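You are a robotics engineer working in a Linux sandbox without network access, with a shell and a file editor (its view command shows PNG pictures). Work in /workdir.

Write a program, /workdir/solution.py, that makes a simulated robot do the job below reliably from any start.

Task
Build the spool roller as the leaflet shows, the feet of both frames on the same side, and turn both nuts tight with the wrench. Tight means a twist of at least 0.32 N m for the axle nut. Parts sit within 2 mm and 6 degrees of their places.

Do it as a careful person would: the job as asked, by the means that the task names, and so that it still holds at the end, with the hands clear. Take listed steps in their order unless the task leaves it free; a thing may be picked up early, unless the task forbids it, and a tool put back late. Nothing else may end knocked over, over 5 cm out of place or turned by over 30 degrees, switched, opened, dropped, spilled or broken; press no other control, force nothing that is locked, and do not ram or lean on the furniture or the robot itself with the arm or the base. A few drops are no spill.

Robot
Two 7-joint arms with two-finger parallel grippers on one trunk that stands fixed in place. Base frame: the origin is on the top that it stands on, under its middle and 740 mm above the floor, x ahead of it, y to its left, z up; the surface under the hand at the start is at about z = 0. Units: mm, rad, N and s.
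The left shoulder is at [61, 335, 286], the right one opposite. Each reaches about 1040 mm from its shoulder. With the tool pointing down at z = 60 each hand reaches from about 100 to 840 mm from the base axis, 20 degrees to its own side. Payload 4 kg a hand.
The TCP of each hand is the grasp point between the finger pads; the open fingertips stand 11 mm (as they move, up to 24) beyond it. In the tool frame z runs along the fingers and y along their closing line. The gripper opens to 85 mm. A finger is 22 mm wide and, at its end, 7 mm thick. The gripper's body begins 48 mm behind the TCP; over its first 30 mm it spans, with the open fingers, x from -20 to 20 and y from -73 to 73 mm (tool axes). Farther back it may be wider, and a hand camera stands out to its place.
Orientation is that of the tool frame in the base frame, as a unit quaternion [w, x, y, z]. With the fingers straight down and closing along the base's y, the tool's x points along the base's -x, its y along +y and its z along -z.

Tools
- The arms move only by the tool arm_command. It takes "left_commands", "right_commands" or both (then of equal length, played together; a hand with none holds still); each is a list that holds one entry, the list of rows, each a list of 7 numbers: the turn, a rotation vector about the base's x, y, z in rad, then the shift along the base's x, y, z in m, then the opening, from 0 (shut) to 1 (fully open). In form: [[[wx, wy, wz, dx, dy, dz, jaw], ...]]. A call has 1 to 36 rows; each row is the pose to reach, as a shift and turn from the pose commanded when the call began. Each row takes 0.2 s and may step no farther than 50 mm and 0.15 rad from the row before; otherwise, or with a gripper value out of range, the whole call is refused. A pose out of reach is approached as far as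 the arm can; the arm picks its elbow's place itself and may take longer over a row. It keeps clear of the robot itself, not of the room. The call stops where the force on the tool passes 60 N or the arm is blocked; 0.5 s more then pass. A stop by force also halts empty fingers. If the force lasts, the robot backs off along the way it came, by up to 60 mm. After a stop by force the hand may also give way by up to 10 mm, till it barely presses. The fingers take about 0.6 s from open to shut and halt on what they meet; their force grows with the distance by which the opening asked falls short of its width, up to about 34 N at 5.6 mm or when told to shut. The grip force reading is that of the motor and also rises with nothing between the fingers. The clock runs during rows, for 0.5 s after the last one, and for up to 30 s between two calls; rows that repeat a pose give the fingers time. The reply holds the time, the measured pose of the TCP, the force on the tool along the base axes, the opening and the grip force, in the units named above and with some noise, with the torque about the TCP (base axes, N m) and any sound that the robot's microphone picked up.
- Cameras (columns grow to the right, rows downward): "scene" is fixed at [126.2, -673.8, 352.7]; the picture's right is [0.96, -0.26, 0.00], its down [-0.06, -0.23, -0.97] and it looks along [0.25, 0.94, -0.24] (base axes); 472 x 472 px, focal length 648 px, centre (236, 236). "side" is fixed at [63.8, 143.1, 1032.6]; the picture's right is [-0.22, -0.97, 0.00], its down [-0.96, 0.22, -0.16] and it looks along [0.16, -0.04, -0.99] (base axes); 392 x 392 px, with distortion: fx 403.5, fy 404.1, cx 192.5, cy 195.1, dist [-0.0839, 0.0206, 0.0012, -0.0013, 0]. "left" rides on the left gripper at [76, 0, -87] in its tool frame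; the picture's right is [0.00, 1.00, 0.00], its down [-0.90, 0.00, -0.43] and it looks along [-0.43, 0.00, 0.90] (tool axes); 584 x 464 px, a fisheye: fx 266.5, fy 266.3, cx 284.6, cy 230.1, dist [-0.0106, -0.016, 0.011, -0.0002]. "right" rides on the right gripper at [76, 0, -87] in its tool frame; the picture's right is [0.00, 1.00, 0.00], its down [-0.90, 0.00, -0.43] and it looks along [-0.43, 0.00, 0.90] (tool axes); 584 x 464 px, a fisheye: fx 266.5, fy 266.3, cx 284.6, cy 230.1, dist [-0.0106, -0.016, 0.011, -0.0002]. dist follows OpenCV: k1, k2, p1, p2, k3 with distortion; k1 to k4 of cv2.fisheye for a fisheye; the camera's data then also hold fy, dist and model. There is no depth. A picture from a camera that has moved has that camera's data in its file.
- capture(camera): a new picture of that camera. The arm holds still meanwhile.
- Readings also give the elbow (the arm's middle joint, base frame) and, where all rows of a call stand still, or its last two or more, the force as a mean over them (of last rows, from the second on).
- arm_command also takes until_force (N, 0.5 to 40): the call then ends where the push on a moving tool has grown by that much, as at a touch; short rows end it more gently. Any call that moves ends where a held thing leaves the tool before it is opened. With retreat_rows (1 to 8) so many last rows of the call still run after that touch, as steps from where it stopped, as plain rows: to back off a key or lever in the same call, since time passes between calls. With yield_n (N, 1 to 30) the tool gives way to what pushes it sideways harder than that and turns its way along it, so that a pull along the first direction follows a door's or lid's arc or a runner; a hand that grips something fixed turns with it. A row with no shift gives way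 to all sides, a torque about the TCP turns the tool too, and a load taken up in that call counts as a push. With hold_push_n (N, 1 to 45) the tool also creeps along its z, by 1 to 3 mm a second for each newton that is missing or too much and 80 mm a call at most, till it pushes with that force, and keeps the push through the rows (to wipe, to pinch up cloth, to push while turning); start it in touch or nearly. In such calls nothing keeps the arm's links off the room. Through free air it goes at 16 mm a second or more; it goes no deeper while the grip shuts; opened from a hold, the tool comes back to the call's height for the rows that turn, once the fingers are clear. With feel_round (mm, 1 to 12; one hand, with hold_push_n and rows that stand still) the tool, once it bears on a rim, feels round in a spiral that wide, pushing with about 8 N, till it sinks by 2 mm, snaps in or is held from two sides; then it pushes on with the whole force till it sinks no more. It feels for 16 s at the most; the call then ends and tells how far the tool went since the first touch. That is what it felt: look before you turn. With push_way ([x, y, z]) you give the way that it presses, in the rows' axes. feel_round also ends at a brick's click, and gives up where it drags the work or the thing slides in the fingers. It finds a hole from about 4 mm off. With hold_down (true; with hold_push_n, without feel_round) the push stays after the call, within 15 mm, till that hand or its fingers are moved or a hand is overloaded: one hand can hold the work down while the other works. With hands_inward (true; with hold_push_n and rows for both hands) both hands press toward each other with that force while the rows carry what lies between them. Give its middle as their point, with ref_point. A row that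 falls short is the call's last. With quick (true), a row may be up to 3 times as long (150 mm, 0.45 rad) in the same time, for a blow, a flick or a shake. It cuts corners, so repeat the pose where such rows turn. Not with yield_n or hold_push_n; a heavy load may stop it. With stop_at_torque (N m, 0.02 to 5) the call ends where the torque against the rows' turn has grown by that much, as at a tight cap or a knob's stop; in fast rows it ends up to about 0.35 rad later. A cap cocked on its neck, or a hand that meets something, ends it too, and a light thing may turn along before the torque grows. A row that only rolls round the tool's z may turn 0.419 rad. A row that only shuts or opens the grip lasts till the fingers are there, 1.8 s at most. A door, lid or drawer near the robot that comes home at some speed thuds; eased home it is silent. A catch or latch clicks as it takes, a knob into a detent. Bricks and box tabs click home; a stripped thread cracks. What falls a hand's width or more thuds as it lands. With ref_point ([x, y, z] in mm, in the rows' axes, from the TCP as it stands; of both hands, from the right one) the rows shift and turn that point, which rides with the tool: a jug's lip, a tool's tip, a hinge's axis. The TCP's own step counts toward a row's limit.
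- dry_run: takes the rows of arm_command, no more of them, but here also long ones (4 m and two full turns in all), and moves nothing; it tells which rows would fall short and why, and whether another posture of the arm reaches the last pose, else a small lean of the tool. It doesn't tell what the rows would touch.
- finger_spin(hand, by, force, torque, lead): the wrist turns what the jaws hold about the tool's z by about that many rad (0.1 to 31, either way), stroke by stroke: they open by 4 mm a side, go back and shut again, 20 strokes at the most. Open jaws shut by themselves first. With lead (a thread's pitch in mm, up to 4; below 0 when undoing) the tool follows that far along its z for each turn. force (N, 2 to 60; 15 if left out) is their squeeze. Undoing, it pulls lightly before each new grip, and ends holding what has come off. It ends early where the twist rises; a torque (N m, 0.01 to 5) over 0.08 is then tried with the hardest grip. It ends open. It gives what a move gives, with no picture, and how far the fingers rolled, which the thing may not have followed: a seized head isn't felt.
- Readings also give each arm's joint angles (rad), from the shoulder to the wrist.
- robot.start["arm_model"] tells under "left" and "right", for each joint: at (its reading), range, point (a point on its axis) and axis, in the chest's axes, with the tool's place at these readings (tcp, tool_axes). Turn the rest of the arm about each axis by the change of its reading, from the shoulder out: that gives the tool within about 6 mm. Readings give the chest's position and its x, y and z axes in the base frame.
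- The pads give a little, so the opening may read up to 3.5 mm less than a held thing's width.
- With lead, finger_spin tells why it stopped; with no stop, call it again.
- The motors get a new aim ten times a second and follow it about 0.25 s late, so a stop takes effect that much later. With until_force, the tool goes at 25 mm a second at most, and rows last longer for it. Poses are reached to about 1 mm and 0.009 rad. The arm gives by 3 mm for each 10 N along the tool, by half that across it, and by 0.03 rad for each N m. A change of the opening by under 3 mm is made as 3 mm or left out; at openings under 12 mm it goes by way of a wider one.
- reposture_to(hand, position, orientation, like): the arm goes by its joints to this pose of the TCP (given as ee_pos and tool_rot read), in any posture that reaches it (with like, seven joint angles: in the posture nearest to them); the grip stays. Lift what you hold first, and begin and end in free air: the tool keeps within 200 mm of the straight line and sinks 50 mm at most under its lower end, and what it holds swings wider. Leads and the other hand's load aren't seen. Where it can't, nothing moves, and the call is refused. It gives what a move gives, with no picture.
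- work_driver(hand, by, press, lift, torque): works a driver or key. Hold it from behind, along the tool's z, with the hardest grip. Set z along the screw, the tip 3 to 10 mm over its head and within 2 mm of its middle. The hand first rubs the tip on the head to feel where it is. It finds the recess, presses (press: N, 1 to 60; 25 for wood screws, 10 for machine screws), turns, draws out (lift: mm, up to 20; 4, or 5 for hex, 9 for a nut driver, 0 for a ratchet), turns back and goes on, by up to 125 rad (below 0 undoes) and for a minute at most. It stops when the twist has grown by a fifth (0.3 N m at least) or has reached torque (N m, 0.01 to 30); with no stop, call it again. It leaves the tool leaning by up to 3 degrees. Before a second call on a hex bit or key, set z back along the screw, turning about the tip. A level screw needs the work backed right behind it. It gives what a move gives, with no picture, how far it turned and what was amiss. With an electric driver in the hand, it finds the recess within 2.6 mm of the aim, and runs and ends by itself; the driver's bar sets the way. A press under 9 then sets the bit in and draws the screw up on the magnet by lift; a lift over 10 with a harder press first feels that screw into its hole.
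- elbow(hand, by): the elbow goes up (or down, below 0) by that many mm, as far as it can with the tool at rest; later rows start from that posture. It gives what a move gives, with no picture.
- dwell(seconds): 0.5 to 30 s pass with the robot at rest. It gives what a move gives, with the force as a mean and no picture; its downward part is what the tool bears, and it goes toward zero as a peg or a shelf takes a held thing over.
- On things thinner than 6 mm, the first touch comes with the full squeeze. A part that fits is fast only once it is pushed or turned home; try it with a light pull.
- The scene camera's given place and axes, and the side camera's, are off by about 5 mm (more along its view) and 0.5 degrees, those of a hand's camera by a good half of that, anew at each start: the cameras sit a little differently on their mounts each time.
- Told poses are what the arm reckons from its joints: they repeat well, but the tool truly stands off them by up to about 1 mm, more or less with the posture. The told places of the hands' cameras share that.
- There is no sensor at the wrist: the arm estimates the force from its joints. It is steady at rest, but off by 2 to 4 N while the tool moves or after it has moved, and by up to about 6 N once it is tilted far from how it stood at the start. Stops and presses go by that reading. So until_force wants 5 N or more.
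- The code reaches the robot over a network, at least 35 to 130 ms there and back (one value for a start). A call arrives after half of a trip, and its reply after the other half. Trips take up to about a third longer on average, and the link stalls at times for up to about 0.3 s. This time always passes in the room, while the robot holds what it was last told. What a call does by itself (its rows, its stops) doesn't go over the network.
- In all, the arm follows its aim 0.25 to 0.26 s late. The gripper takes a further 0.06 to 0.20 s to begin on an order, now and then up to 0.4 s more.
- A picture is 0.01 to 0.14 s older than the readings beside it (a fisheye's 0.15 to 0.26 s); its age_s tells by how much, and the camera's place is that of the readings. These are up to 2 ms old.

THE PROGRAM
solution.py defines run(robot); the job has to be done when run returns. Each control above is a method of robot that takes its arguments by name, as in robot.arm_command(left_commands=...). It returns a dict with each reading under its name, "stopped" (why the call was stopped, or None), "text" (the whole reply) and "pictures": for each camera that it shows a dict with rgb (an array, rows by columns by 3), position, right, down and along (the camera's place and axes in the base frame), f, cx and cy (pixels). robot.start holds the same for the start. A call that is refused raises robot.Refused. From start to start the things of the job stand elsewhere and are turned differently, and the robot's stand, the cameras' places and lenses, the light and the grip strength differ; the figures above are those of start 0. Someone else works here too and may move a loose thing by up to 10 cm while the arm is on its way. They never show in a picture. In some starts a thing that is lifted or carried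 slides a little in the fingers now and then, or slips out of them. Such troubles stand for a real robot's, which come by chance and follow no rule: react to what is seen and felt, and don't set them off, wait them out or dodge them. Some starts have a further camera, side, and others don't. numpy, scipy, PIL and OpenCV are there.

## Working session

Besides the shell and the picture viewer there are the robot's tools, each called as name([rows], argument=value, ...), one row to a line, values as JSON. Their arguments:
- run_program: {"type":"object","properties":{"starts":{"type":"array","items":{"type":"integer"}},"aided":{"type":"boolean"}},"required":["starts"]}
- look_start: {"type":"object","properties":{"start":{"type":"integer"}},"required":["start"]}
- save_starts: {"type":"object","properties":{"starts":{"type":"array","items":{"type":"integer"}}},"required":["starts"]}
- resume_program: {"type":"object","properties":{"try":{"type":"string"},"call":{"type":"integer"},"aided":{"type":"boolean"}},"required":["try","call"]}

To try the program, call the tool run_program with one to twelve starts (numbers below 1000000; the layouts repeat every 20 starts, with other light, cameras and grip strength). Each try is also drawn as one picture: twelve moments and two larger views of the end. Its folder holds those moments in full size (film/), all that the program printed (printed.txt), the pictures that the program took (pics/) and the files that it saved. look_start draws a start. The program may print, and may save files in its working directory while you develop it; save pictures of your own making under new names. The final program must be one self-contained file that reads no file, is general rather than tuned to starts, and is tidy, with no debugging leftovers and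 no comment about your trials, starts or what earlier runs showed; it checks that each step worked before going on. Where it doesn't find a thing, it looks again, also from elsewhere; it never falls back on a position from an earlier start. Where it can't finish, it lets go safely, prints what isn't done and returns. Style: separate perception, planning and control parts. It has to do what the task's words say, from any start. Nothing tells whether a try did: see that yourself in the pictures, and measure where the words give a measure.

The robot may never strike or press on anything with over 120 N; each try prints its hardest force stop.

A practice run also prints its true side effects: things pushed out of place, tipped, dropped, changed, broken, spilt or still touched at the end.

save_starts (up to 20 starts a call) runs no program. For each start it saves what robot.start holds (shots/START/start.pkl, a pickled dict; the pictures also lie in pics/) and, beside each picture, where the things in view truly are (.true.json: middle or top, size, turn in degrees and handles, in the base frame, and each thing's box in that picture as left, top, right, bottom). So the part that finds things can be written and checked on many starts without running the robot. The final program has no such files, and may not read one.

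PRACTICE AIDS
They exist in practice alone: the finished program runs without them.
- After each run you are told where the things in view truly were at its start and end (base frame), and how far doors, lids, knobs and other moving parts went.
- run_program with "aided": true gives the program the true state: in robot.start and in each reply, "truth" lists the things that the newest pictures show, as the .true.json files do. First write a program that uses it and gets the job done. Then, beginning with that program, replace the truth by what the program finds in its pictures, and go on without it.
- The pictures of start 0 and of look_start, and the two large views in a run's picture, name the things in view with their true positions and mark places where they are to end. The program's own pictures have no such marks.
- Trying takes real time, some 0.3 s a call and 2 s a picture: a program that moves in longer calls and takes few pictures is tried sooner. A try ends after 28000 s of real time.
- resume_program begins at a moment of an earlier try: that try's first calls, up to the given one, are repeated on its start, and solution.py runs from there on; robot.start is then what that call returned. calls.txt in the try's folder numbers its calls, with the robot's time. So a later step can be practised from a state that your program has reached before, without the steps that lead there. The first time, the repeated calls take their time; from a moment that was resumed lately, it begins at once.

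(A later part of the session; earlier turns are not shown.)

```bash
cd /workdir && cat src/d_control.py; sed -n 1,260p src/e_job.py
```

```text
# ======================================================================================
# Control
# ======================================================================================

FULLY_OPEN = 85.0
ROLL_ROW = 0.4      # a row that only rolls the tool may turn it this far
GIVE = 0.75         # the most that the arm yields to a push from below, for each N
DRAG_GIVE = 12.0    # how far it yields while it pushes a bearing along an axle
SPIN_SQUEEZE = 8.0  # the fingers only run a nut down; it is for the spanner to tighten it
DRIFT = 0.33        # as it yields, the tool moves away from the shoulder by this share of that


class Arm:
    """One arm with its gripper and its camera."""

    def __init__(self, robot, side):
        self.robot, self.side = robot, side
        self.limb = Limb(robot.start["arm_model"][side], robot.start["chest position"])
        self.read(robot.start)
        self.mount = Mount(robot.start["pictures"][side], self.place, self.axes)
        self.aim, self.aim_axes = self.place, self.axes     # as last commanded: rows count from there
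        self.opening = min(self.width, FULLY_OPEN)          # as last asked
        self.held = None                                    # the part between the fingers, in the tool frame
        self.resting = self.calibrated = False

    def read(self, reply):
        def reading(name):
            return np.array(reply[f"{self.side}_{name}"], float)
        self.place, self.width = reading("ee_pos"), float(reading("gripper_width"))
        self.axes = Rotation.from_quat(np.roll(reading("tool_rot"), -1)).as_matrix()
        self.force, self.torque = reading("wrist_force"), reading("wrist_torque")
        self.roll = np.pi + reading("joint angles")[6] * (1 if self.side == "right" else -1)
        self.stopped = reply.get("stopped")

    @property
    def pose(self):
        return Pose.of(self.place, self.axes)

    @property
    def aimed(self):
        return Pose.of(self.aim, self.aim_axes)

    def correct_aim(self, share=1.0):
        """Moves the reckoned aim by this share toward the measured pose."""
        self.aim = self.aim + share * (self.place - self.aim)
        self.aim_axes = turn(share * turn_vector(self.axes @ self.aim_axes.T)) @ self.aim_axes

    def play(self, rows, **options):
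        """Plays rows of a turn and a shift, both counted from the aim."""
        listed = [[*map(float, spin), *(float(d) / 1000 for d in shift), self.opening / FULLY_OPEN] for spin, shift in rows]
        self.read(self.robot.arm_command(**{f"{self.side}_commands": [listed]}, **options))
        self.aim, self.aim_axes = self.aim + rows[-1][1], turn(rows[-1][0]) @ self.aim_axes
        if self.stopped:
            self.correct_aim()
        if self.held and self.width < 4:
            name, self.held = self.held.kind.name, None
            raise Trouble(f"the {name} slipped out of the fingers")

    def follow(self, poses, **options):
        """Moves through poses, one for each row; tells whether it was stopped on the way."""
        while poses:
            rows = [np.array([turn_vector(pose.axes @ self.aim_axes.T), pose.place - self.aim]) for pose in poses[:33]]
            rows = list(itertools.takewhile(lambda row: np.linalg.norm(row[0]) < 2.9, rows))
            lead_in = int(np.max(np.linalg.norm(rows[0], axis=1) / [0.145, 48])) + 1
            self.play([rows[0] * k / lead_in for k in range(1, lead_in)] + rows, **options)
            if self.stopped:
                return True
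            if not options and np.linalg.norm(self.place - self.aim) > 15:
                self.correct_aim()
                raise Trouble(f"the {self.side} arm fell short of its pose")
            poses = poses[len(rows):]
        return False

    def move(self, poses):
        """Moves through poses in free air."""
        if self.follow(poses + poses[-1:]):
            raise Trouble(f"the {self.side} arm met something on its way")
        self.correct_aim(0.3 if np.linalg.norm(self.place - self.aim) < 1.5 else 1.0)

    def go(self, goal, step=12.0):
        for _ in range(2):
            self.move(line(self.pose, goal, step))
            if np.linalg.norm(self.place - goal.place) < 1.5:
                return

    def rise(self, by, step=20.0):
        self.go(self.aimed.at(self.place[2] + by), step)

    def touch(self, goal, force, gentle=6.0):
        """Goes down toward a pose, slowly over its last stretch, till it meets that force; tells whether it did."""
        start = self.aimed
        slow = goal.shifted(np.clip(start.place[2] - goal.place[2], 0, gentle) * UP)
        fast = line(start, slow, 5) if start.place[2] > slow.place[2] + 0.5 else []
        return self.follow(fast + line(fast[-1] if fast else start, goal, 1.6), until_force=force)

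    def press(self, goal, force, touch=0.0, stop=True):
        """Pushes something from so far above a pose straight down; tells how far above that pose it got.

        With a hard stop there, the rows lead on beyond it till the force is reached."""
        heights = np.r_[np.arange(150, 0, -5), np.arange(0, -(GIVE * force + 3) * stop - 1, -2.5)]
        heights = heights[heights < self.aim[2] - goal.place[2] - 1]
        gives = np.clip(touch - heights, 0, DRAG_GIVE) + np.maximum(-heights - DRAG_GIVE, 0)
        inward = DRIFT * unit(at_height(self.limb.shoulder - goal.place, 0))
        if not self.follow([goal.shifted(z * UP + give * inward) for z, give in zip(heights, gives)], until_force=force):
            self.follow([goal.at(self.place[2])] * 2, until_force=force)
        return self.place[2] - goal.place[2]

    def nudge(self, shift):
        self.play([(np.zeros(3), shift)])

    def grip(self, opening):
        self.opening = float(opening)
        self.nudge(np.zeros(3))

    def release(self):
        self.held = None
        self.grip(opening_for(self.width))

    def spin(self, angle):
        """Rolls the upright tool, clockwise as seen from above."""
        count = int(abs(angle) / ROLL_ROW) + 1
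        self.play([(-UP * angle * k / count, np.zeros(3)) for k in [*range(1, count + 1), count]])

    def spin_down(self, angle):
        """Turns a nut down its thread stroke by stroke; tells whether it got snug on the way."""
        self.read(self.robot.finger_spin(hand=self.side, by=float(min(angle, 31)), force=SPIN_SQUEEZE, lead=THREAD_PITCH))
        self.correct_aim()
        self.opening = min(self.width, FULLY_OPEN)
        return "too hard" in (self.stopped or "")

    def twist_about(self, pivot):
        """The torque, in N m, with which the tool's load resists a clockwise turn about an upright axis."""
        return (self.torque + np.cross(self.place - pivot, self.force) / 1000)[2]

    def look(self):
        self.read(self.robot.dwell(seconds=0.5))
        picture = self.robot.capture(camera=self.side)["pictures"][self.side]
        return View(picture, self.place, self.width, self.mount)
# ======================================================================================
# The job
# ======================================================================================

TRIES = 7
SEATED = 2.5            # a part counts as on its seat when it is seen no higher than this
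FELT_SEATED = 1.6       # or when it is felt no higher than this
PUSH_OPENINGS = {SPACER: 10.0, BEARING: 11.0, ROLLER: 23.0, SIDE_FRAME: 0.0, NUT: 11.0}
PUSH_FORCE = 38.0
PUSH_TILT = 34 * DEG    # leaning so, the fingertips reach down an axle that is longer than they are
SPANNER_TWIST = 0.6
OVERVIEWS = [(400, -170, 340), (400, -20, 340), (400, 130, 340)]
STATIONS = [(x, -25, 312) for x in (-250, -90, 80, 220)]        # places for the camera, in the board's axes
FAR_STATIONS = [(-380, -60, 330), (-200, -170, 330), (60, -170, 330), (330, -110, 330), (330, 90, 330),
                (60, 110, 330), (-200, 110, 330)]
PROBES = np.vstack([np.zeros((1, 3)), circle(1.3, 6)[[0, 3, 1, 4, 2, 5]], circle(2.6, 10)])


class Job:
    def __init__(self, robot):
        self.scene = Scene()
        self.arms = [Arm(robot, side) for side in ("right", "left")]
        self.planner = Planner(self.scene, self.arms)
        self.grasp = None       # by which the working arm holds its part
        self.tight = []         # the nuts that the spanner has been turned on far enough

    # ---------------------------------------------------------------- getting about

    def travel(self, goal, opening=None):
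        arm = self.arm
        route = self.planner.route(arm, goal, arm.width if opening is None else opening)
        if opening is not None:
            if arm.place[2] < TRAVEL_FLOOR + 15:        # the fingers keep their opening till they are clear
                top = max(k for k, pose in enumerate(route) if k == 0 or apart(pose.place, arm.place) < 0.5)
                arm.move(route[:top + 1])
                route = route[top:]
            arm.opening = opening
        arm.move(route)

    def rest(self, arm):
        goal = arm.limb.rest()
        if self.scene.frame:
            arm.move(self.planner.route(arm, goal, arm.width))
        else:
            lifted = arm.pose.at(max(arm.place[2], OVERVIEWS[0][2]))
            arm.move(line(arm.pose, lifted) + arm.limb.swing(lifted, arm.roll, goal))
        arm.resting = True

    def use(self, arm):
        for other in self.arms:
            if other is not arm and not other.resting:
                self.rest(other)
        self.arm, arm.resting = arm, False
        if self.scene.frame and not arm.calibrated:
            self.calibrate([])

    def look_from(self, eye, arms, yaw=None):
        arm, pose = self.planner.lookout(arms, eye, yaw)
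        self.use(arm)
        self.travel(pose, FULLY_OPEN)
        return arm.look()

    def station(self, place):
        return at_height(self.scene.board.to_world(place), place[2])

    # ---------------------------------------------------------------- finding things

    def survey(self):
        """Finds the board, the leaflet and the parts."""
        arm, scene, views = self.arm, self.scene, []
        self.use(arm)
        arm.opening = FULLY_OPEN
        arm.go(arm.pose.at(max(arm.place[2], OVERVIEWS[0][2])), ROW_SHIFT)
        for roll, higher in ((320 * DEG, 0), (250 * DEG, 90), (160 * DEG, 90)):
            for place in sorted(np.array(OVERVIEWS) + higher * UP, key=lambda place: apart(place, arm.place)):
                arm.move(arm.limb.swing(arm.pose, arm.roll, Pose(place, heading(place - arm.limb.shoulder) + roll)))
                views.append(arm.look())
            if scene.find_frame(views):
                break
        else:
            raise Trouble("the axle frame was not found")
        scene.leaflet = find_leaflet(views, scene.board)
        for kind in (ROLLER, SIDE_FRAME):
            scene.find_parts(kind, views)
        stations = self.calibrate(views)
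        scene.leaflet = find_leaflet(views[-3:] + stations, scene.board) or scene.leaflet
        scene.loose = []
        for kind in (ROLLER, SIDE_FRAME, BEARING, SPANNER, NUT, SPACER):
            scene.find_parts(kind, stations)

    def calibrate(self, views):
        """Looks along the board and at the frame from all sides to learn how the camera sits; gives the former views."""
        arm, scene = self.arm, self.scene
        arm.calibrated = True
        eyes = [self.station(place) for place in STATIONS]
        eyes = eyes if apart(eyes[0], arm.place) < apart(eyes[-1], arm.place) else eyes[::-1]
        stations = [self.look_from(eye, [arm], scene.board.yaw + np.pi / 2) for eye in eyes]
        views = views + stations
        rolls = [(5.6, 165, 0), (4.2, 200, 40), (2.7, 165, 0), (1.3, 200, 30)]
        for roll, z, aside in rolls if arm.roll > np.pi else rolls[::-1]:
            yaw = heading(scene.frame.place - arm.limb.shoulder) + roll
            self.travel(Pose(at_height(scene.frame.place + aside * way(yaw), z), yaw))
            views.append(arm.look())
        frame, board = calibrate(arm.mount, views, [scene.frame, scene.board], scene.bodies()[2:])
        scene.move_frame(frame)
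        scene.board = board
        return stations

    def find_part(self, kind, near):
        """A loose part of this kind; where none is known, the hands look about for one."""
        scene = self.scene
        for ring in (STATIONS, FAR_STATIONS, STATIONS + FAR_STATIONS):
            eyes = [self.station(place) for place in ring]
            while eyes and not scene.parts(kind):
                eyes.sort(key=lambda eye: apart(eye, near))
                facing = scene.board.yaw + (np.pi / 2 if len(ring) <= len(FAR_STATIONS) else -np.pi / 2)
                view = self.look_from(eyes.pop(0), self.arms, facing)
                scene.follow_rollers(view)
                scene.find_parts(kind, [view])
            scene.emptied = [] if ring is FAR_STATIONS and not scene.parts(kind) else scene.emptied
        if not scene.parts(kind):
            raise Trouble(f"no {kind.name} was found")
        return min(scene.parts(kind), key=lambda part: apart(part.place, near))

    def find_frame_again(self):
        for higher in (0, 80):
            if self.scene.find_frame([self.look_from(self.station((x, -25, 330 + higher)), [self.arm]) for x in (-70, 70)]):
                return
        raise Trouble("the axle frame is not to be seen")

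    def inspect(self, seat):
        """How far above its seat a part sits on the axle, or None if there is none."""
        scene, arm = self.scene, self.arm
        if seat.kind is NUT:
            return self.feel_nut(seat)
        for aside in (None, 70 * DEG, 70 * DEG):
            place = seat.carried_by(scene.frame).place
            if aside is None and apart(arm.place, place) < 15 and apart(arm.pose.to_world(CAMERA_PLACE), place) > 60:
                view = arm.look()
            else:
                yaw = arm.pose.yaw + (aside or 0)
                view = self.look_from(at_height(place - 95 * way(yaw), 252), [arm], yaw)
            height = scene.height_over(seat, view) if scene.refit_frame(view, [seat.carried_by(scene.frame)]) else None
            if height is not None:
                return height
        return None

    def feel_nut(self, seat):
        """The same for a nut, which does not show well on the frame: the fingertips touch it, astride the axle."""
        arm, goal = self.planner.spinning(seat.carried_by(self.scene.frame).place + NUT.height / 2 * UP)
        self.reach_over(arm, goal, PUSH_OPENINGS[NUT])
        arm.touch(goal.shifted(-5 * UP), 6, 18)
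        height = arm.place[2] - goal.place[2]
        self.leave_push()
        return height if height > -3 else None

    # ---------------------------------------------------------------- taking and laying down

    def take(self, kind, near, seat=None):
        """Takes the part of a kind that is nearest to a place, after a fresh look at it from above."""
        scene, planner = self.scene, self.planner
        for _ in range(6):
            part = self.find_part(kind, near)
            near, grasp = part.place, planner.grasp(part, seat and seat.carried_by(scene.frame))
            self.use(grasp.arm)
            self.travel(planner.over(grasp), opening_for(grasp.width))
            view = self.arm.look()
            scene.follow_rollers(view)
            part = scene.look_again(part, view)
            if part is None:
                planner.shunned.append(grasp.pose)
                continue
            near, grasp = part.place, planner.grasp(part, seat and seat.carried_by(scene.frame))
            pose = self.arm.pose
            if grasp.arm is self.arm and apart(grasp.pose.place, pose.place) < 12 \
                    and np.hypot(wrap(grasp.pose.yaw - pose.yaw), grasp.pose.tilt - pose.tilt) < 20 * DEG:
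                return self.pick(part, grasp)
        raise Trouble(f"the {kind.name} could not be taken")

    def fetch(self, kind, seat):
        """Takes a part so that it can go on its seat; one that lies badly is first put in a better place."""
        for _ in range(5):
            self.take(kind, self.arm.place, seat)
            if self.grasp.direct:
                return
            self.lay_down()
        raise Trouble(f"the {kind.name} could not be stood up")

    def make_room(self, place):
        """Moves a roller away that crowds this place; else forgets the part there, so that it is looked for anew."""
        scene = self.scene
        if any(1 < apart(roller.place, place) < 130 for roller in scene.parts(ROLLER)):
            self.take(ROLLER, place)
            self.lay_down()
        else:
            scene.loose = [part for part in scene.loose if apart(part.place, place) > 1]

    def pick(self, part, grasp):
        arm = self.arm
        arm.opening = opening_for(grasp.width)
        arm.go(grasp.pose.at(arm.place[2]))
        arm.touch(grasp.pose, 10, 3)
        if arm.place[2] < grasp.pose.place[2] + 3:
            arm.grip(0)
            if -3.5 < arm.width - grasp.width < 2.5 or (arm.width > 5 and not part.upright):
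                arm.held = part.within(arm.pose)
                arm.held.place[1] = grasp.held.place[1]
                self.grasp = replace(grasp, held=arm.held)
                self.scene.take(part)
                arm.rise(16, 8)
                return
            arm.release()
        self.planner.shunned.append(grasp.pose)
        self.scene.loose.remove(part)
        raise Trouble(f"the fingers missed the {part.kind.name}")

    def lay_down(self):
        pose, part = self.planner.laying_down(self.grasp)
        self.put(pose, part)

    def put(self, pose, part):
        """Lowers the held part till it touches, near this pose, and lets it go."""
        arm = self.arm
        self.travel(pose.at(pose.place[2] + LOOK_FLOOR - BOARD_TOP))
        arm.touch(pose.shifted(-2 * UP), 6)
        if arm.place[2] > pose.place[2] + 12:
            self.planner.shunned.append(pose)
            raise Trouble(f"something is in the way of the {part.kind.name}")
        arm.release()
        self.scene.loose.append(part)
        arm.rise(45, 12)

    # ---------------------------------------------------------------- mounting

    def hover(self, seat):
        """Holds the part over the axles, looks at both, and gives the pose that has it on its seat."""
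        arm, scene = self.arm, self.scene
        for _ in range(2):
            goal = self.planner.seating(self.grasp, seat.carried_by(scene.frame))
            self.travel(self.sunk(goal, AXLE_TIP - TRAVEL_FLOOR))
            view = arm.look()
            if scene.refit_frame(view, [arm.held.carried_by(view.hand[0])]):
                arm.held = scene.in_hand(arm.held, view) if seat.kind is not SPANNER else arm.held
                target = seat.carried_by(scene.frame)
                turn_by = wrap(target.yaw - arm.held.carried_by(goal).yaw, FLAT) * (seat.kind in (SIDE_FRAME, SPANNER))
                return Pose.putting(arm.held.place, target.place, goal.yaw + turn_by, goal.tilt)
            self.find_frame_again()
        raise Trouble("the axle frame is not where it was")

    def depth(self, pose):
        """How far below the axles' tips the held part reaches at this pose."""
        return AXLE_TIP - pose.to_world(self.arm.held.place)[2] + self.arm.held.kind.height / 2

    def sunk(self, pose, depth):
        return pose.shifted((self.depth(pose) - depth) * UP)

    def feel_for(self, goal, above, below, what):
        """Lowers the held part from above a pose till it gets below it, trying round about; gives the pose as it proved."""
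        arm = self.arm
```

```bash
cd /workdir && sed -n 260,530p src/e_job.py; cat dev/z_dev.py
```

```text
        arm = self.arm
        for probe in PROBES:
            trial = goal.shifted(turn_z(goal.yaw) @ probe)
            arm.go(trial.shifted(above * UP))
            arm.touch(trial.shifted(-(below + 4) * UP), 6, above + 4)
            if arm.place[2] < goal.place[2] - below:
                return trial
            arm.rise(3)
        raise Trouble(f"the {arm.held.kind.name} does not go on the {what}")

    def feel_tip(self, on_tip):
        """Touches the axle's tip with the held part's rim; gives the pose at the height that this proves."""
        arm, aside = self.arm, on_tip.shifted(4.5 * on_tip.axes[:, 1])
        arm.go(aside.shifted(4 * UP))
        if not arm.touch(aside.shifted(-6 * UP), 6, 10):
            raise Trouble(f"the {arm.held.kind.name} did not meet the axle")
        on_tip = on_tip.at(arm.place[2])
        arm.rise(3)
        return on_tip

    def thread_on(self, seat):
        """Puts the held part on its axle and lets it go there."""
        arm, kind = self.arm, seat.kind
        goal = self.hover(seat)
        on_tip = self.sunk(goal, 0)
        if kind is BEARING:         # it grips the axle, so the fingers only start it
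            self.feel_for(self.feel_tip(on_tip), 3, 0.8, "axle")
            arm.press(arm.aimed, 20)
        elif kind is NUT:           # one long stroke starts it on the thread
            self.feel_for(self.feel_tip(on_tip), 3, 0.8, "axle")
            arm.nudge(-1.3 * UP)
            arm.spin(arm.roll - UNWOUND)
        else:
            goal = self.feel_for(on_tip, 3, 7, "axle").at(goal.place[2])
            arm.touch(goal.at(max(goal.place[2] - 4, LOWEST_OVER_AXLE)), 8, 10)
            if kind is ROLLER and arm.place[2] > goal.place[2] + 3.5:
                arm.rise(3)
                self.feel_for(goal.shifted(6 * UP), 3, 2.5, "bearing")
        arm.release()
        self.clear_axle()

    def clear_axle(self):
        arm = self.arm
        arm.rise(max(TRAVEL_FLOOR - arm.pose.lowest(hand_points(0, round(arm.width))[0]), 0), 25)

    def reach_over(self, arm, goal, opening):
        """Brings the fingertips over an axle, straight above a pose."""
        self.use(arm)
        self.travel(goal.shifted((TRAVEL_FLOOR - goal.lowest(hand_points(0, round(opening))[0])) * UP), opening)

    def run_down(self, seat, height):
        """Spins a nut down from so high till it is snug, then eases it back so that its flats are known."""
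        part = seat.carried_by(self.scene.frame)
        for _ in range(4):
            arm, goal = self.planner.spinning(part.place + (height - 1.2) * UP)
            self.reach_over(arm, goal, opening_for(NUT.width))
            arm.touch(goal, 10, 0)
            snug = arm.spin_down(2 * np.pi * max(height, 0) / THREAD_PITCH + 4)
            if snug:
                arm.grip(0)
                arm.spin(-FLAT)
                seat.axes = turn_z(arm.pose.yaw - self.scene.frame.yaw)
            self.leave_push()
            height = self.feel_nut(seat)
            if height is None:
                raise Trouble("the nut is not on its thread")
            if snug and height < FELT_SEATED + 0.5:
                return
        raise Trouble("the nut does not go down to the frame")

    def push(self, goal, force, height):
        """Pushes a part from so high down to a hard stop at this pose; tells how far above that it stayed."""
        height = self.arm.press(goal, force, height)
        if height > 1 and force == PUSH_FORCE:      # a tight fit: go on from a load that is already there
            self.arm.nudge(-6 * UP)
            height = self.arm.press(goal, force, height)
        return height

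    def push_home(self, seat, height):
        """Pushes a part down with the fingertips astride the axle; tells how far above its seat it was felt to stay."""
        part = seat.carried_by(self.scene.frame)
        opening, top = PUSH_OPENINGS[seat.kind], part.place + part.kind.height / 2 * UP
        force = PUSH_FORCE if seat.kind is BEARING else 15
        short = max(LOWEST_OVER_AXLE - finger_reach(opening) - top[2], 0)       # by which an upright hand falls short
        if not short or height > short + 25:
            arm, goal = self.planner.pushing(top + short * UP, opening, 0)
            tip = goal.shifted((AXLE_TIP - top[2] - short) * UP)
            proud = top[2] + height - AXLE_TIP
            self.reach_over(arm, goal, 0 if proud > -3 else opening)
            if proud > -3:      # shut fingers bring it level with the tip
                self.push(tip, force, proud)
                arm.go(tip.shifted(4 * UP))
                arm.grip(opening)
                height -= proud
            arm.go(tip.shifted(2.5 * UP))
            height = short + (arm.press(goal, force, height - short, False) if short else self.push(goal, force, height))
            self.leave_push()
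        if short and height <= short + 25:
            arm, goal = self.planner.pushing(top, opening, PUSH_TILT)
            self.reach_over(arm, goal, opening + 12)
            arm.go(goal.shifted((height + 14) * UP))
            arm.grip(opening)
            height = self.push(goal, force, height)
            self.leave_push()
        return height

    def leave_push(self):
        """The fingers open first: under load they may have folded in on the axle."""
        self.arm.grip(min(self.arm.width + 12, FULLY_OPEN))
        self.clear_axle()

    def centre_roller(self, seat):
        """Pinches the top of a roller from two sides, which sets it straight round its axle."""
        top = at_height(seat.carried_by(self.scene.frame).place, 86)
        for yaw in self.scene.frame.yaw + np.array([45, 135]) * DEG:
            arm, goal = self.planner.pinching(top, ROLLER.width, yaw)
            self.reach_over(arm, goal, ROLLER.width + 16)
            arm.touch(goal, 10, 0)
            arm.grip(0)
            arm.release()
            self.clear_axle()

    def send_home(self, seat, height):
        """Gets a part that is on the axle, so high over its seat, down onto it."""
        if seat.kind is NUT:
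            self.run_down(seat, height)
        elif seat.kind in (BEARING, ROLLER) or height > SEATED:
            height = self.push_home(seat, height)
            if FELT_SEATED < height < 9 and seat.kind in (BEARING, ROLLER) and seat.place[2] > 40:
                self.centre_roller(seat)
                height = self.push_home(seat, height)
            if not -2.5 < height < FELT_SEATED:
                raise Trouble(f"the {seat.kind.name} is not down on its seat")

    def mount(self, seat):
        """Gets one part onto its seat, whatever comes between."""
        height = None
        for _ in range(TRIES):
            if height is None:
                if not self.attempt(self.fetch, seat.kind, seat):
                    continue
                started = self.attempt(self.thread_on, seat)
                height = self.inspect(seat)
                if height is None and started and seat.kind is BEARING:     # it may sit askew on the tip
                    self.attempt(self.push_home, seat, AXLE_TIP + BEARING.height - seat.carried_by(self.scene.frame).place[2])
                    height = self.inspect(seat)
            if height is not None:
                if self.attempt(self.send_home, seat, height):
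                    self.scene.mounted.append(seat)
                    return
                height = self.inspect(seat)
        raise Trouble(f"a {seat.kind.name} could not be mounted")

    def attempt(self, step, *arguments):
        """Tells whether a step worked; if not, the hand is free again."""
        try:
            step(*arguments)
            return True
        except Trouble as trouble:
            self.recover(trouble)
            return False

    def recover(self, trouble):
        print(f"Trying again: {trouble}.")
        for _ in range(3):
            try:
                self.free_hand()
                if isinstance(trouble, NoRoom) and trouble.place is not None:
                    self.make_room(trouble.place)
                return
            except Trouble as further:
                print(f"Trying again: {further}.")
        raise trouble

    def free_hand(self):
        if self.arm.held:
            self.lay_down()
        else:
            self.arm.release()
            self.clear_axle()

    # ---------------------------------------------------------------- tightening

    @staticmethod
    def jaw_seat(nut):
        """The spanner with its jaw on a nut and bearing lightly on the frame."""
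        return replace(nut, kind=SPANNER, place=nut.place - 0.5 * UP)

    def tighten(self, nut):
        """Turns a nut flat by flat with the spanner's jaw till it is tight."""
        arm = self.arm
        on = self.hover(self.jaw_seat(nut))
        jaw = arm.held.carried_by(on)
        off = on.shifted(-JAW_CLEAR * way(jaw.yaw))
        arm.go(off.at(arm.place[2]))
        arm.touch(off, 8, 8)
        on, off = (pose.at(max(pose.place[2], arm.place[2] - 0.5)) for pose in (on, off))
        for _ in range(8):
            arm.follow(line(arm.aimed, on.shifted(-0.7 * way(jaw.yaw)), 2), until_force=8)
            tight = self.stroke(jaw.place)
            corner = arm.held.carried_by(arm.pose).yaw
            nut.axes = turn_z(corner - self.scene.frame.yaw)
            arm.move(line(arm.aimed, arm.aimed.shifted(-JAW_CLEAR * way(corner)), 4))
            if tight:
                self.tight.append(nut)
                return self.clear_axle()
            back = arm.aimed
            arm.move([back.turned(angle, jaw.place) for angle in np.linspace(0, wrap(off.yaw - back.yaw), 11)[1:]])
        raise Trouble("the nut did not get tight")

    def stroke(self, pivot):
        """Turns the spanner by one flat, or till the nut is tight, and takes the load off it; tells whether it is tight."""
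        arm, start = self.arm, self.arm.aimed
        free = arm.twist_about(pivot)
        for angle in np.arange(0.04, FLAT + 0.08, 0.04):
            arm.follow([start.turned(-angle, pivot)] * 2)
            tight = arm.twist_about(pivot) - free > SPANNER_TWIST
            if tight:
                break
        arm.follow([start.turned((0.12 if tight else 0.06) - angle, pivot)] * 2)
        return tight

    def tighten_both(self):
        nuts = [part for part in self.scene.mounted if part.kind is NUT and part not in self.tight]
        if nuts:
            self.fetch(SPANNER, self.jaw_seat(nuts[0]))
            for nut in nuts:
                self.tighten(nut)
            self.lay_down()

    # ---------------------------------------------------------------- all of it

    def build(self):
        self.survey()
        for kind, z, places in STEPS:
            for x in places:
                self.mount(self.scene.seat(kind, z, x))
        if not any(self.attempt(self.tighten_both) for _ in range(TRIES)):
            raise Trouble("the work with the spanner could not be finished")

    def withdraw(self):
        """Lets go of what the hand still holds and takes the arms out of the way."""
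        for _ in range(3):
            try:
                if self.arm.held:
                    self.lay_down()
                for arm in self.arms:
                    if not arm.resting:
                        self.rest(arm)
                return
            except (Trouble, self.arm.robot.Refused) as trouble:
                print(f"While withdrawing: {trouble}.")


def run(robot):
    job = Job(robot)
    try:
        job.build()
        print("The spool roller is built and both nuts are tight.")
    except (Trouble, robot.Refused) as trouble:
        print(f"Not done: {trouble}.")
    job.withdraw()
# ---- development hooks
import os, sys, pickle, time, traceback
np.set_printoptions(precision=2, suppress=True, linewidth=250)
START = int(os.getcwd().split('start')[-1].split('_')[0]) if 'start' in os.getcwd() else 0
DEV = dict(t=0, job=None, truth=[], looks=[], line=[], recov=0, calls=0)
LOG = open('log.txt', 'w', buffering=1)
def log(*a): print('%6.1f' % DEV['t'], *a, file=LOG)
def brief(s): DEV['line'].append(s); log('##', s)
def chain():
    f, out = sys._getframe(2), []
    while f and len(out) < 4:
        n = f.f_code.co_name
        if n not in ('follow', 'move', 'play', 'w', '<listcomp>') and not n.startswith('_'): out.append(n)
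        f = f.f_back
    return '<'.join(out)
class Abort(Exception): pass
T0 = time.time(); WALL = 90 * 60
_read, _play = Arm.read, Arm.play
def _pl(self, rows, **o):
    DEV['aim'] = self.aim + rows[-1][1]; _play(self, rows, **o)
Arm.play = _pl
def _r(self, reply):
    DEV['t'] = reply.get('t', 0); DEV['calls'] += 1; _read(self, reply); p = self.pose; DEV['reply'] = reply
    extra = [l for l in reply.get('text', '').split('\n') if l and not l.startswith(('t:', 'left_', 'right_', 'chest', 'stopped', 'truth'))]
    log(self.side[0], chain(), self.place, 'y%.1f t%.1f r%.0f' % (p.yaw / DEG, p.tilt / DEG, self.roll / DEG), 'd', np.round(self.place - DEV.get('aim', self.place), 1), 'F', self.force, 'T', self.torque, 'w', self.width, (self.stopped or '')[:90], extra or '', 'W%.0f' % (time.time() - T0))
    if time.time() - T0 > WALL: raise Abort()
Arm.read = _r
def snap(b): return b and (b.kind.name, b.place.copy(), b.axes.copy(), b.score)
def _look(self):
    self.read(self.robot.dwell(seconds=0.5)); r = self.robot.capture(camera=self.side); pic = r['pictures'][self.side]
    tr = r.get('truth') or []; DEV['truth'] = tr['things'] if isinstance(tr, dict) else tr; sc = DEV['job'].scene
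    DEV['looks'].append(dict(side=self.side, t=DEV['t'], why=chain(), tcp=self.place, w=self.width, pic={k: v for k, v in pic.items() if k != 'rgb'}, mount=dict(self.mount.__dict__),
        frame=snap(sc.frame), board=snap(sc.board), loose=[snap(b) for b in sc.loose], mounted=[snap(b) for b in sc.mounted], held=snap(self.held), truth=DEV['truth'], leaflet=sc.leaflet and sc.leaflet.__dict__))
    pickle.dump(DEV['looks'], open('looks.pkl', 'wb')); log('look', len(DEV['looks']) - 1)
    return View(pic, self.place, self.width, self.mount)
Arm.look = _look
TN = {'spacer': 'axle spacer', 'roller': 'flanged roller', 'bearing': 'skate bearing', 'nut': 'axle nut', 'side frame': 'side frame', 'spanner': 'spanner', 'axle frame': 'axle frame'}
def vs(b):
    c = b.to_world([76 if b.kind is SPANNER else 0, -9 if b.kind in (SIDE_FRAME, AXLE_FRAME) else 0, 52 * (b.kind is AXLE_FRAME)])
    T = [t for t in DEV['truth'] if t['name'] == TN[b.kind.name]]
    t = min(T, key=lambda t: np.linalg.norm(c - t['centre']), default=None)
    return f'{b.kind.name} {b.place} {"up" if b.upright else "lying"} s{b.score:.2f}' + (f' truth-est {t["centre"] - c} tilt {t["tilt"]}' if t else '')
def wrapm(cls, name, after):
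    f = getattr(cls, name)
    def w(self, *a, **k):
        r = f(self, *a, **k); after(self, r, *a); return r
    setattr(cls, name, w)
wrapm(Scene, 'look_again', lambda s, r, p, v: log('look_again', r and vs(r), r and 'moved %.1f' % apart(r.place, p.place)) or ((r is None or apart(r.place, p.place) > 6) and brief('MOVED(%s)' % (r and round(apart(r.place, p.place))))))
wrapm(Scene, 'refit_frame', lambda s, r, *a: log('refit', r, vs(s.frame), 'yaw %.2f' % (s.frame.yaw / DEG)) or (r or brief('NOFRAME')))
wrapm(Scene, 'in_hand', lambda s, r, h, v: log('in_hand', h.place, '->', r.place, vs(r.carried_by(v.hand[0]))) or (np.linalg.norm(r.place - h.place) > 1.5 and brief('HAND%.1f' % np.linalg.norm(r.place - h.place))))
wrapm(Scene, 'height_over', lambda s, r, seat, v: log('height', vs(replace(seat.carried_by(s.frame)))) or brief('h-' if r is None else 'h%.1f' % r))
wrapm(Job, 'survey', lambda s, r: [log('part', vs(b)) for b in s.scene.loose] and log(s.scene.leaflet) or brief('found%d%s' % (len(s.scene.loose), '' if s.scene.leaflet else ' NOLEAFLET')))
wrapm(Job, 'calibrate', lambda s, r, v: log('mount', s.arm.mount.place, turn_vector(s.arm.mount.told_axes.T @ s.arm.mount.axes) / DEG))
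wrapm(Job, 'feel_for', lambda s, r, g, *e: (apart(r.place, g.place) > 0.1 or e[-1] != 'axle') and brief('PROBE%s%.1f' % (e[-1][0], apart(r.place, g.place))))
wrapm(Job, 'push_home', lambda s, r, *a: brief('f%.1f' % r))
wrapm(Job, 'centre_roller', lambda s, r, *a: brief('CENTRE'))
wrapm(Arm, 'press', lambda s, r, *a: log('press ended %.2f' % r))
_pick = Job.pick
def _p(self, part, g):
    brief(f'|{g.arm.side[0]}{part.kind.name[:4]}{"" if g.direct else "*"}' + (f'/{g.pose.tilt / DEG:.0f}' if g.pose.tilt else '')); log('grasp', g.pose, g.held.place, g.cost); _pick(self, part, g)
Job.pick = _p
_recover = Job.recover
def _rec(self, trouble):
    brief(f'[{trouble}]'); DEV['recov'] += 1
    if DEV['recov'] > MAX_RECOV: raise Abort()
    _recover(self, trouble)
Job.recover = _rec
_init = Job.__init__
def _i(self, robot): DEV['job'] = self; _init(self, robot)
Job.__init__ = _i
MAX_RECOV = 5
_run, _print = run, print
def print(*a, **k): _print(*a, **k) if k else log('PRINT', *a) or (a[0].startswith('Trying') or brief(a[0][:70]))
def run(robot):
    t0 = time.time()
    try: _run(robot)
    except Abort: brief('ABORT')
    except Exception: brief(traceback.format_exc()[-700:])
    _print(' '.join(DEV['line']), 't=%.0f wall=%.0f' % (DEV['t'], time.time() - t0))
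```

```bash
cd /workdir && cat dev/ed.py dev/mock.py dev/t14.py build.sh dev/lg.sh; cat dev/rl.py
```

```text
def sub(path, old, new):
    path='/workdir/src/'+{'a':'a_geometry.py','b':'b_perception.py','c':'c_planning.py','d':'d_control.py','e':'e_job.py'}[path] if len(path)==1 else path
    s=open(path).read(); assert s.count(old)==1,(path,old,s.count(old)); open(path,'w').write(s.replace(old,new))
def between(path, a, b, new):
    path='/workdir/src/'+{'a':'a_geometry.py','b':'b_perception.py','c':'c_planning.py','d':'d_control.py','e':'e_job.py'}[path] if len(path)==1 else path
    s=open(path).read(); assert s.count(a)==1,(a,s.count(a)); i=s.index(a); j=s.index(b,i+1) if b else len(s); open(path,'w').write(s[:i]+new+s[j:])
"""kinematic mock with flat rendering, for logic tests"""
from ds import *
import time,traceback
S=globals(); src(S,'a-e'); DRIFT=0
KN={'axle spacer':SPACER,'flanged roller':ROLLER}
COL={'board':(205,170,120),'axle frame':(60,190,180),'side frame':(60,90,220),'spacer':(225,205,50),'roller':(240,130,30),'bearing':(140,140,145),'nut':(150,150,158),'spanner':(150,150,158)}
def layout(s,rng):
    th={}
    for f in glob.glob(f'/workdir/shots/{s}/pics/*.true.json'):
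        for t in json.load(open(f))['things']: th[(t['name'],tuple(t.get('centre',[0])))]=t
    if s<12 and os.path.exists(f'/workdir/runs/008_start{100+s}/truth.pkl'):
        for t in views008(S,100+s)[2]:
            if not any(k[0]==t['name'] and apart(k[1],t['centre'])<5 for k in th): th[(t['name'],tuple(t['centre']))]=t
    T=list(th.values()); af=[t for t in T if t['name']=='axle frame'][0]; yaw=af['yaw']*DEG
    c=np.array(af['centre'])+turn_z(yaw)@[0,9,0]; sc=Scene()
    sc.board=Body(BOARD,at_height(c,7),turn_z(yaw)); sc.frame=Body(AXLE_FRAME,at_height(c,18),turn_z(yaw))
    for k in (BEARING,NUT,SIDE_FRAME,SPANNER): sc.loose+=[sc.holder(k,h) for h in k.holders]
    for t in T:
        if t['name'] in KN:
            k=KN[t['name']]; p=np.array(t['centre']); A=np.eye(3)
            if abs(t['tilt']-90)<45:
                A=turn_z((t['yaw']+(90 if k is SPACER else 0))*DEG)@turn_y(t['tilt']*DEG)
                if k is SPACER: p[2]=6.5 if p[2]<10 else 20.5
            sc.loose.append(Body(k,p,A))
    while len(sc.parts(SPACER))<4: sc.loose.append(Body(SPACER,at_height(sc.board.to_world([-307,88,0]),4),np.eye(3)))
    lf=[t for t in T if 'leaflet' in t['name']]
    if lf: a=lf[0]['yaw']*DEG; back=way(a+np.pi/2); sc.leaflet=Slope(at_height(lf[0]['centre'],0)-back*(96.5-0),back,1.73,210)
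    else: back=way(yaw+np.pi/2); sc.leaflet=Slope(at_height(c,0)+150*back,back,1.73,210)
    for r in sc.parts(ROLLER):
        if not r.upright:
            d=max((r.corners()-sc.leaflet.foot)@back-r.corners()[:,2]/1.73)
            if d>0: sc.leaflet.foot=sc.leaflet.foot+back*d
    return sc
class Mock:
    class Refused(Exception): pass
    def __init__(s,n,seed=0,chaos=0):
        s.rng=np.random.default_rng(seed); s.sc=layout(n,s.rng); st=pickle.load(open(f'/workdir/shots/{n}/start.pkl','rb')); s.chaos=chaos
        s.t=0; s.calls=0; s.pics=0; s.H={}; s.on={0:[],1:[]}; s.tight={}; s.warned=set(); s.turned={}
        for h in('left','right'):
            R=Rotation.from_quat(np.roll(st[h+'_tool_rot'],-1)).as_matrix()
            s.H[h]=dict(p=np.array(st[h+'_ee_pos']),R=R,w=85.,held=None,limb=Limb(st['arm_model'][h],st['chest position']),tq=0.)
        s.pic={h:dict(st['pictures'][h]) for h in s.H}; s.start=dict(st); s.start.update(s.reply()); s.start['pictures']={h:s.shot(h,False) for h in s.H}
    def pose(s,h): d=s.H[h]; return Pose(d['p'],heading(d['R'][:,1])-np.pi/2,np.arctan2(d['R'][2,0],-d['R'][2,2]))
    def reply(s,stopped=None):
        r={'stopped':stopped,'t':round(s.t,1),'text':''}
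        for h,d in s.H.items():
            j=(d['limb'].roll(s.pose(h))-np.pi)*(1 if h=='right' else -1)
            r.update({h+'_ee_pos':d['p']+s.rng.normal(0,.1,3),h+'_tool_rot':np.roll(Rotation.from_matrix(d['R']).as_quat(),1).round(3),h+'_gripper_width':d['w'],h+'_wrist_force':[0,0,0],h+'_wrist_torque':[0,0,d['tq']],h+'_joint angles':[0]*6+[j],h+'_finger_force':0})
        return r
    def warn(s,m):
        if m[:14] not in s.warned: print('   !!',m,'t',round(s.t))
        s.warned.add(m[:14])
    def axle(s,p):
        for i,x in enumerate(AXLE_X):
            if apart(s.sc.frame.to_world([x,0,0]),p)<1.6: return i
    def stack(s,i,b):
        L=[o for o in s.on[i] if o is not b]; n=len(L); return STEPS[n][1]
    def rest_z(s,b):
        if b.kind is SIDE_FRAME and s.axle(b.to_world([50,0,0])) is not None: return 112
        i=s.axle(b.place)
        if b.kind is SPANNER and i is not None: return 120.5
        if i is not None and b.kind is NUT: return 127.25-1.25*s.turned.get(i,0)/6.283
        if i is not None: return s.stack(i,b)
        if b.kind is SPANNER and apart(b.place,s.sc.holder(SPANNER,SPANNER.holders[0]).place)<3: return 28
        if any(apart(s.sc.frame.to_world([x,0,0]),b.place)<9 for x in AXLE_X) and b.place[2]>120: return 126+b.kind.height/2
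        if any(apart(s.sc.holder(b.kind,h).place,b.place)<2 for h in b.kind.holders): return b.kind.holders[0][2]
        return b.place[2]-b.corners()[:,2].min()+floor_under(s.sc.board,b.place)
    def drop(s,b,far=0):
        if far:
            R=Relief(s.sc,[],without=b); sp=[p for p,r in R.free_spots(20 if b.kind in(SPACER,NUT,BEARING) else 42) if apart(p,b.place)<far]
            if not sp: return
            b.place=at_height(sp[s.rng.integers(len(sp))],50)
        if abs(b.axes[2,2])>0.75: b.axes=turn_z(b.yaw)
        i=s.axle(b.place); ax=[0,1] if b.kind is SIDE_FRAME and s.rest_z(b)==112 else [] if i is None or b.kind is SPANNER else [i]
        for k in ax:
            if b not in s.on[k]: s.on[k].append(b)
        if ax and b.kind is not SIDE_FRAME: b.place=at_height(s.sc.frame.to_world([AXLE_X[i],0,0]),b.place[2])
        b.place=at_height(b.place,max(b.place[2],125) if ax and b.kind is BEARING else s.rest_z(b))
    def arm_command(s,until_force=None,stop_at_torque=None,ref_point=None,**k):
        (key,(rows,)),=k.items(); h=key.split('_')[0]; d=s.H[h]; s.calls+=1; s.t+=.6
        if not 1<=len(rows)<=36: raise s.Refused('rows')
        p0,R0=d['p'].copy(),d['R'].copy(); last=np.zeros(6); ref=np.zeros(3) if ref_point is None else np.array(ref_point)
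        for r in rows:
            r=np.array(r); dw=turn_vector(turn(r[:3])@turn(last[:3]).T); ds=np.linalg.norm(r[3:6]-last[3:6])*1000
            roll=np.linalg.norm(np.cross(unit(dw),d['R'][:,2]))<.02 and ds<.01
            if ds>50 or np.linalg.norm(dw)>(.419 if roll else .15) or not 0<=r[6]<=1: raise s.Refused(f'step {ds} {dw}')
            last=r[:6]; s.t+=max(.2,ds/25 if until_force else 0); rho=d['limb'].roll(s.pose(h)); zb=d['p'][2]
            d['p']=p0+ref+r[3:6]*1000-turn(r[:3])@ref; d['R']=turn(r[:3])@R0; P=s.pose(h); q=d['limb'].posture(P)
            if not(245<q[0]<733) or not 10*DEG<q[3]<350*DEG or abs(q[3]-rho)>1: s.warn(f'reach {h} {q} {P}')
            w=r[6]*85; b=d['held']
            if b and w>d['w']: d['held']=None; s.drop(b[0]); b=None
            if not b and w<d['w']:
                for o in s.sc.loose:
                    c=(o.corners()-P.place)@P.axes; m=(abs(c[:,0])<11)&(c[:,2]<finger_reach(20))&(c[:,2]>-12)
                    l=(o.place-P.place)@P.axes
                    ok=abs(l[1])<8 and abs(l[0])<(30 if o.kind is SPANNER else 11) and c[:,2].min()<finger_reach(20)-2 and c[:,2].max()>0 and not(o.kind not in (NUT,) and any(o in v for v in s.on.values()))
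                    if ok:
                        ww={SPANNER:11.5,SIDE_FRAME:18}.get(o.kind,32 if o.kind is ROLLER and not o.upright and np.ptp(c[:,1])<45 else np.ptp(c[:,1]))
                        if w<ww: b=d['held']=(o,o.within(P)); b[1].place[1]=np.round(l[1]/5)*5*(o.kind is SIDE_FRAME); d['w']=ww; break
            if not b: d['w']=w
            stop=None
            if b:
                o=b[0]; n=b[1].carried_by(P); o.place,o.axes=n.place,n.axes; i=s.axle(o.place)
                if o.kind is NUT and i is not None and o.place[2]<128.5:
                    s.turned[i]=s.turned.get(i,0)-dw[2]
                    if s.turned[i]>38: s.turned[i]=38; stop='torque'
                if o.kind is SPANNER and i is not None and o.place[2]<123:
                    s.tight[i]=max(s.tight.get(i,0),d['tq']); d['tq']=max(d['tq']-dw[2],0)
                else: d['tq']=0
                z=s.rest_z(o)
                if o.place[2]<z-.01 and d['p'][2]<zb-.01:
                    if until_force: d['p'][2]+=z-o.place[2]; o.place[2]=z; stop='force'
                    elif o.place[2]<z-7: s.warn(f'unguarded {o.kind.name}')
                if s.chaos and o.place[2]>140 and s.rng.random()<s.chaos*.01 and o.kind not in(SIDE_FRAME,SPANNER):
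                    print('   ~ slip',o.kind.name); d['held']=None; d['w']=0; s.drop(o,130); return s.reply('slipped')
            else:
                e=P.to_world([-11*(P.tilt>.1),0,finger_reach(d['w'])]); i=s.axle(e)
                if i is not None and d['w']<(24 if s.on[i] and s.on[i][-1].kind is ROLLER else 12) and s.on[i]:
                    o=s.on[i][-1]; low=126 if d['w']<8 else s.stack(i,o)+o.kind.height/2
                    if e[2]<low:
                        d['p'][2]+=low-e[2]; e[2]=low; stop='force'
                        if not until_force: s.warn('unguarded push')
                    o.place[2]=min(o.place[2],e[2]-o.kind.height/2)
            if P.place[2]<300:
                f,u=(s.pose(h).to_world(x[::3]) for x in hand_points(round(d['w']),round(d['w']))); pts=np.vstack([f,u])
                if (s.sc.leaflet.heights(pts,265)>pts[:,2]).any(): s.warn('hits leaflet/table')
                for o in s.sc.bodies():
                    if b and o is b[0] or (o.kind is not BOARD and apart(o.place,P.place)>250): continue
                    l=o.to_local(pts[pts[:,2]<127])
                    for pr in o.kind.solid:
                        if len(l) and (np.max(l@pr.normals.T-pr.offsets,axis=1)<-.7).any(): s.warn(f'hits {o.kind.name} {P}')
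            if stop: return s.reply(stop)
        if s.chaos and not d['held'] and 110<d['p'][2]<130 and s.rng.random()<.05*s.chaos:
            o=min(s.sc.loose,key=lambda o:apart(o.place,d['p']))
            if not any(o in v for v in s.on.values()) and o.kind not in(SIDE_FRAME,SPANNER): print('   ~ moved',o.kind.name); s.drop(o,100)
        return s.reply()
    def dwell(s,seconds): s.t+=seconds+.1; s.calls+=1; return s.reply()
    def shot(s,h,draw=True):
        d=s.H[h]; A=np.array([[0,1,0],[-.9033,0,-.429],[-.429,0,.9033]])@d['R'].T
        pic=dict(s.pic[h],position=d['p']+d['R']@CAMERA_PLACE,right=A[0],down=A[1],along=A[2])
        if not draw: return pic
        v=View(pic,d['p'],d['w'],Mount(pic,d['p'],d['R'])); im=np.full((464*2,584*2,3),(150,155,160),np.uint8); jobs=[]
        def add(b,pr,col,bias=0):
            o=pr.outline; n=np.maximum((np.linalg.norm(np.roll(o,-1,0)-o,axis=1)/15).astype(int),1)
            o=np.vstack([a+(c-a)*np.arange(k)[:,None]/k for a,c,k in zip(o,np.roll(o,-1,0),n)])
            W=b.to_world(np.vstack([np.c_[o,o[:,0]*0+z] for z in(pr.low,pr.high)]))
            if (unit(W-v.eye)@v.axes[2]).max()>.3: jobs.append((W[:,2].max()+bias-100*(pr is PLANK),W,col))
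        for b in s.sc.bodies():
            for pr in b.kind.solid if b.kind is not SPANNER else b.kind.seen:
                if pr in AXLES:
                    for z in range(4,108,4): add(b,disc(4,z,z+4,pr.outline[:,0].mean()),(130,130,135),-.1)
                elif b.kind is ROLLER and pr.high-pr.low>50:
                    add(b,pr,(225,120,28))
                else: add(b,pr,(60,60,60) if pr in NEST or pr in FIXTURES else COL[b.kind.name],-3*(pr in NEST))
            if b.kind is BEARING: add(b,b.kind.seen[0],(150,45,50),.01); add(b,b.kind.holes[0],(140,140,145),.02)
            if b.kind is SPANNER: add(b,b.kind.holes[0],COL['board'],.02)
            if b.kind is SPACER and b.upright: add(b,disc(4.2,4,4),(110,95,30),.02)
        for pr in v.hand[0].kind.solid[:6]: add(v.hand[0],pr,(30,30,30),-17 if pr.high>15 else 0)
        for _,W,col in sorted(jobs,key=lambda j:j[0]):
            cv2.fillConvexPoly(im,cv2.convexHull(np.round((v.project(W)*2+.5)*16).astype(np.int32)),col,cv2.LINE_8,4)
        pic['rgb']=cv2.resize(im,(584,464),interpolation=cv2.INTER_AREA); return pic
    def capture(s,camera): s.pics+=1; s.last=s.shot(camera); return {'pictures':{camera:s.last}}
if __name__=='__main__':
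    chaos=float(os.environ.get('CHAOS',0))
    for n in [int(a) for a in sys.argv[1:]]:
        m=Mock(n%20,n,chaos); find_leaflet=lambda v,b:replace(m.sc.leaflet,half_width=255); t0=time.time(); print('== layout',n,flush=True)
        _pick=Job.pick; log=[]
        def pick(self,part,g): log.append(f'{g.arm.side[0]}:{part.kind.name[:4]}{"" if g.direct else "*"}'+(f'/{g.pose.tilt/DEG:.0f}' if g.pose.tilt else '')); _pick(self,part,g)
        Job.pick=pick
        if 'hooked' not in S:
            hooked=1; _g=Planner.grasp; _h=Scene.height_over; _i=Scene.in_hand
            def g_(self,part,seat=None):
                try: return _g(self,part,seat)
                except Trouble: print('   fail',part.kind.name,part.place,part.axes[:,2],min(m.sc.parts(part.kind),key=lambda o:apart(o.place,part.place)).place); raise
            def h_(self,seat,view): h=_h(self,seat,view); log.append('h-' if h is None else 'h%.1f'%h); return h
            def i_(self,held,view):
                r=held; t=[d['held'][1] for d in m.H.values() if d['held']][0]; log.append('i%.1f>%.1f'%(np.linalg.norm((held.place-t.place)[:2]),np.linalg.norm((r.place-t.place)[:2]))); return r
            Planner.grasp=g_; Scene.height_over=h_; Scene.in_hand=i_
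        try: run(m)
        except SystemExit: pass
        except Exception: traceback.print_exc()
        Job.pick=_pick
        if hasattr(m,'last'): cv2.imwrite('/workdir/pics/mock.png',m.last['rgb'][...,::-1])
        print('  ',' '.join(log)); print('   t %.0f calls %d pics %d cpu %.0f'%(m.t,m.calls,m.pics,time.time()-t0),[[round(b.place[2]) for b in v] for v in m.on.values()],m.tight,flush=True)
import sys; sys.path.insert(0,'dev')
from rl import *
kind=KINDS[sys.argv[1]]; ims=[]; good=[]
for st in map(int,sys.argv[2:]):
    r=Run('011_start%d'%st); out=[]
    for k,l in enumerate(r.L[:80]):
        if k<11 or not l['why'].startswith(('take','look_from')) or k%2: continue
        sc=r.scene(k); sc.loose=[b for b in sc.loose if b.kind is not kind and (b.kind is not SPANNER)]; v=r.view(k); sc.refit_board(v)
        if kind is not SPANNER: sc.loose.append(sc.holder(SPANNER,SPANNER.holders[0]))
        for b in sc.search(kind,[v],sc.bodies()):
            c=b.to_world([*on_handle([76.5,0]),0]) if kind is SPANNER else b.place
            e=min([np.linalg.norm(c-t['centre']) for t in r.truth(k,kind.name)]+[999]); d=np.linalg.norm(v.eye-b.place)
            if e>20:
                out.append('%d:%.2f/%.2f@%.0f'%(k,b.score,b.shown,d)); im=draw(S,v,[b],3,sc.bodies(),crop=(c,75)); cv2.putText(im,'%d:%d %.2f'%(st,k,b.score),(2,145),0,.45,(255,0,0),1); ims.append(im)
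            else: good.append((round(b.score,2),round(b.shown,2),round(d)))
    print(st,' '.join(out),flush=True)
print(sorted(good)[::3]); ims and tile(ims[:50],10,'pics/z6.png')
#!/bin/bash
# ./build.sh [extra files...]  -> solution.py
cd /workdir
python3 - "$@" <<'P'
import glob,sys
parts=[open(f).read().strip('\n') for f in sorted(glob.glob('src/[a-e]_*.py'))+sys.argv[1:]]
open('solution.py','w').write('\n\n\n'.join(parts)+'\n')
P
python3 -m py_compile solution.py && wc -l solution.py
#!/bin/bash
# lg.sh run_start from to
sed -E 's/\["(right|left) joints allow[^"]*"\]//; s/<mount|<build|<run//g; s/ +/ /g; s/\[ /[/g; s/ \]/]/g' /workdir/runs/$1/log.txt | awk -v a=$2 -v b=$3 '$1>=a && $1<=b' | cut -c1-${4:-200}
"""reload looks of a real run"""
from ds import *
S=globals(); src(S,'a-e')
KINDS={k.name:k for k in (AXLE_FRAME,SIDE_FRAME,SPACER,ROLLER,BEARING,NUT,SPANNER,BOARD)}
def body(s): return s and Body(KINDS[s[0]],s[1].copy(),s[2].copy(),s[3])
class Run:
    def __init__(s,name):
        s.d='/workdir/runs/'+name; s.L=pickle.load(open(s.d+'/looks.pkl','rb')); s.st=int(name.split('start')[1])
        fs=sorted(glob.glob(s.d+'/pics/*.png'),key=lambda f:int(os.path.basename(f).split('_')[0])); s.fs=[f for f in fs if not os.path.basename(f).startswith('000_')]
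    def view(s,k):
        l=s.L[k]; m=Mount.__new__(Mount); m.__dict__.update(l['mount'])
        return View(dict(l['pic'],rgb=cv2.imread(s.fs[k])[...,::-1].copy()),l['tcp'],l['w'],m)
    def scene(s,k):
        l=s.L[k]; sc=Scene(); sc.frame,sc.board=body(l['frame']),body(l['board']); sc.loose=[body(b) for b in l['loose']]; sc.mounted=[body(b) for b in l['mounted']]
        sc.leaflet=l['leaflet'] and Slope(**l['leaflet']); return sc
    def held(s,k): return body(s.L[k]['held'])
    def planner(s,k):
        st=pickle.load(open(f'/workdir/shots/{s.st%20}/start.pkl','rb'))
        class R: start=st
        arms=[Arm(R,h) for h in('right','left')]
        for a in arms: a.calibrated=True; a.roll=np.pi; a.resting=a.side!=s.L[k]['side']
        return Planner(s.scene(k),arms)
    def truth(s,k,name): return [t for t in s.L[k]['truth'] if name in t['name']]
```

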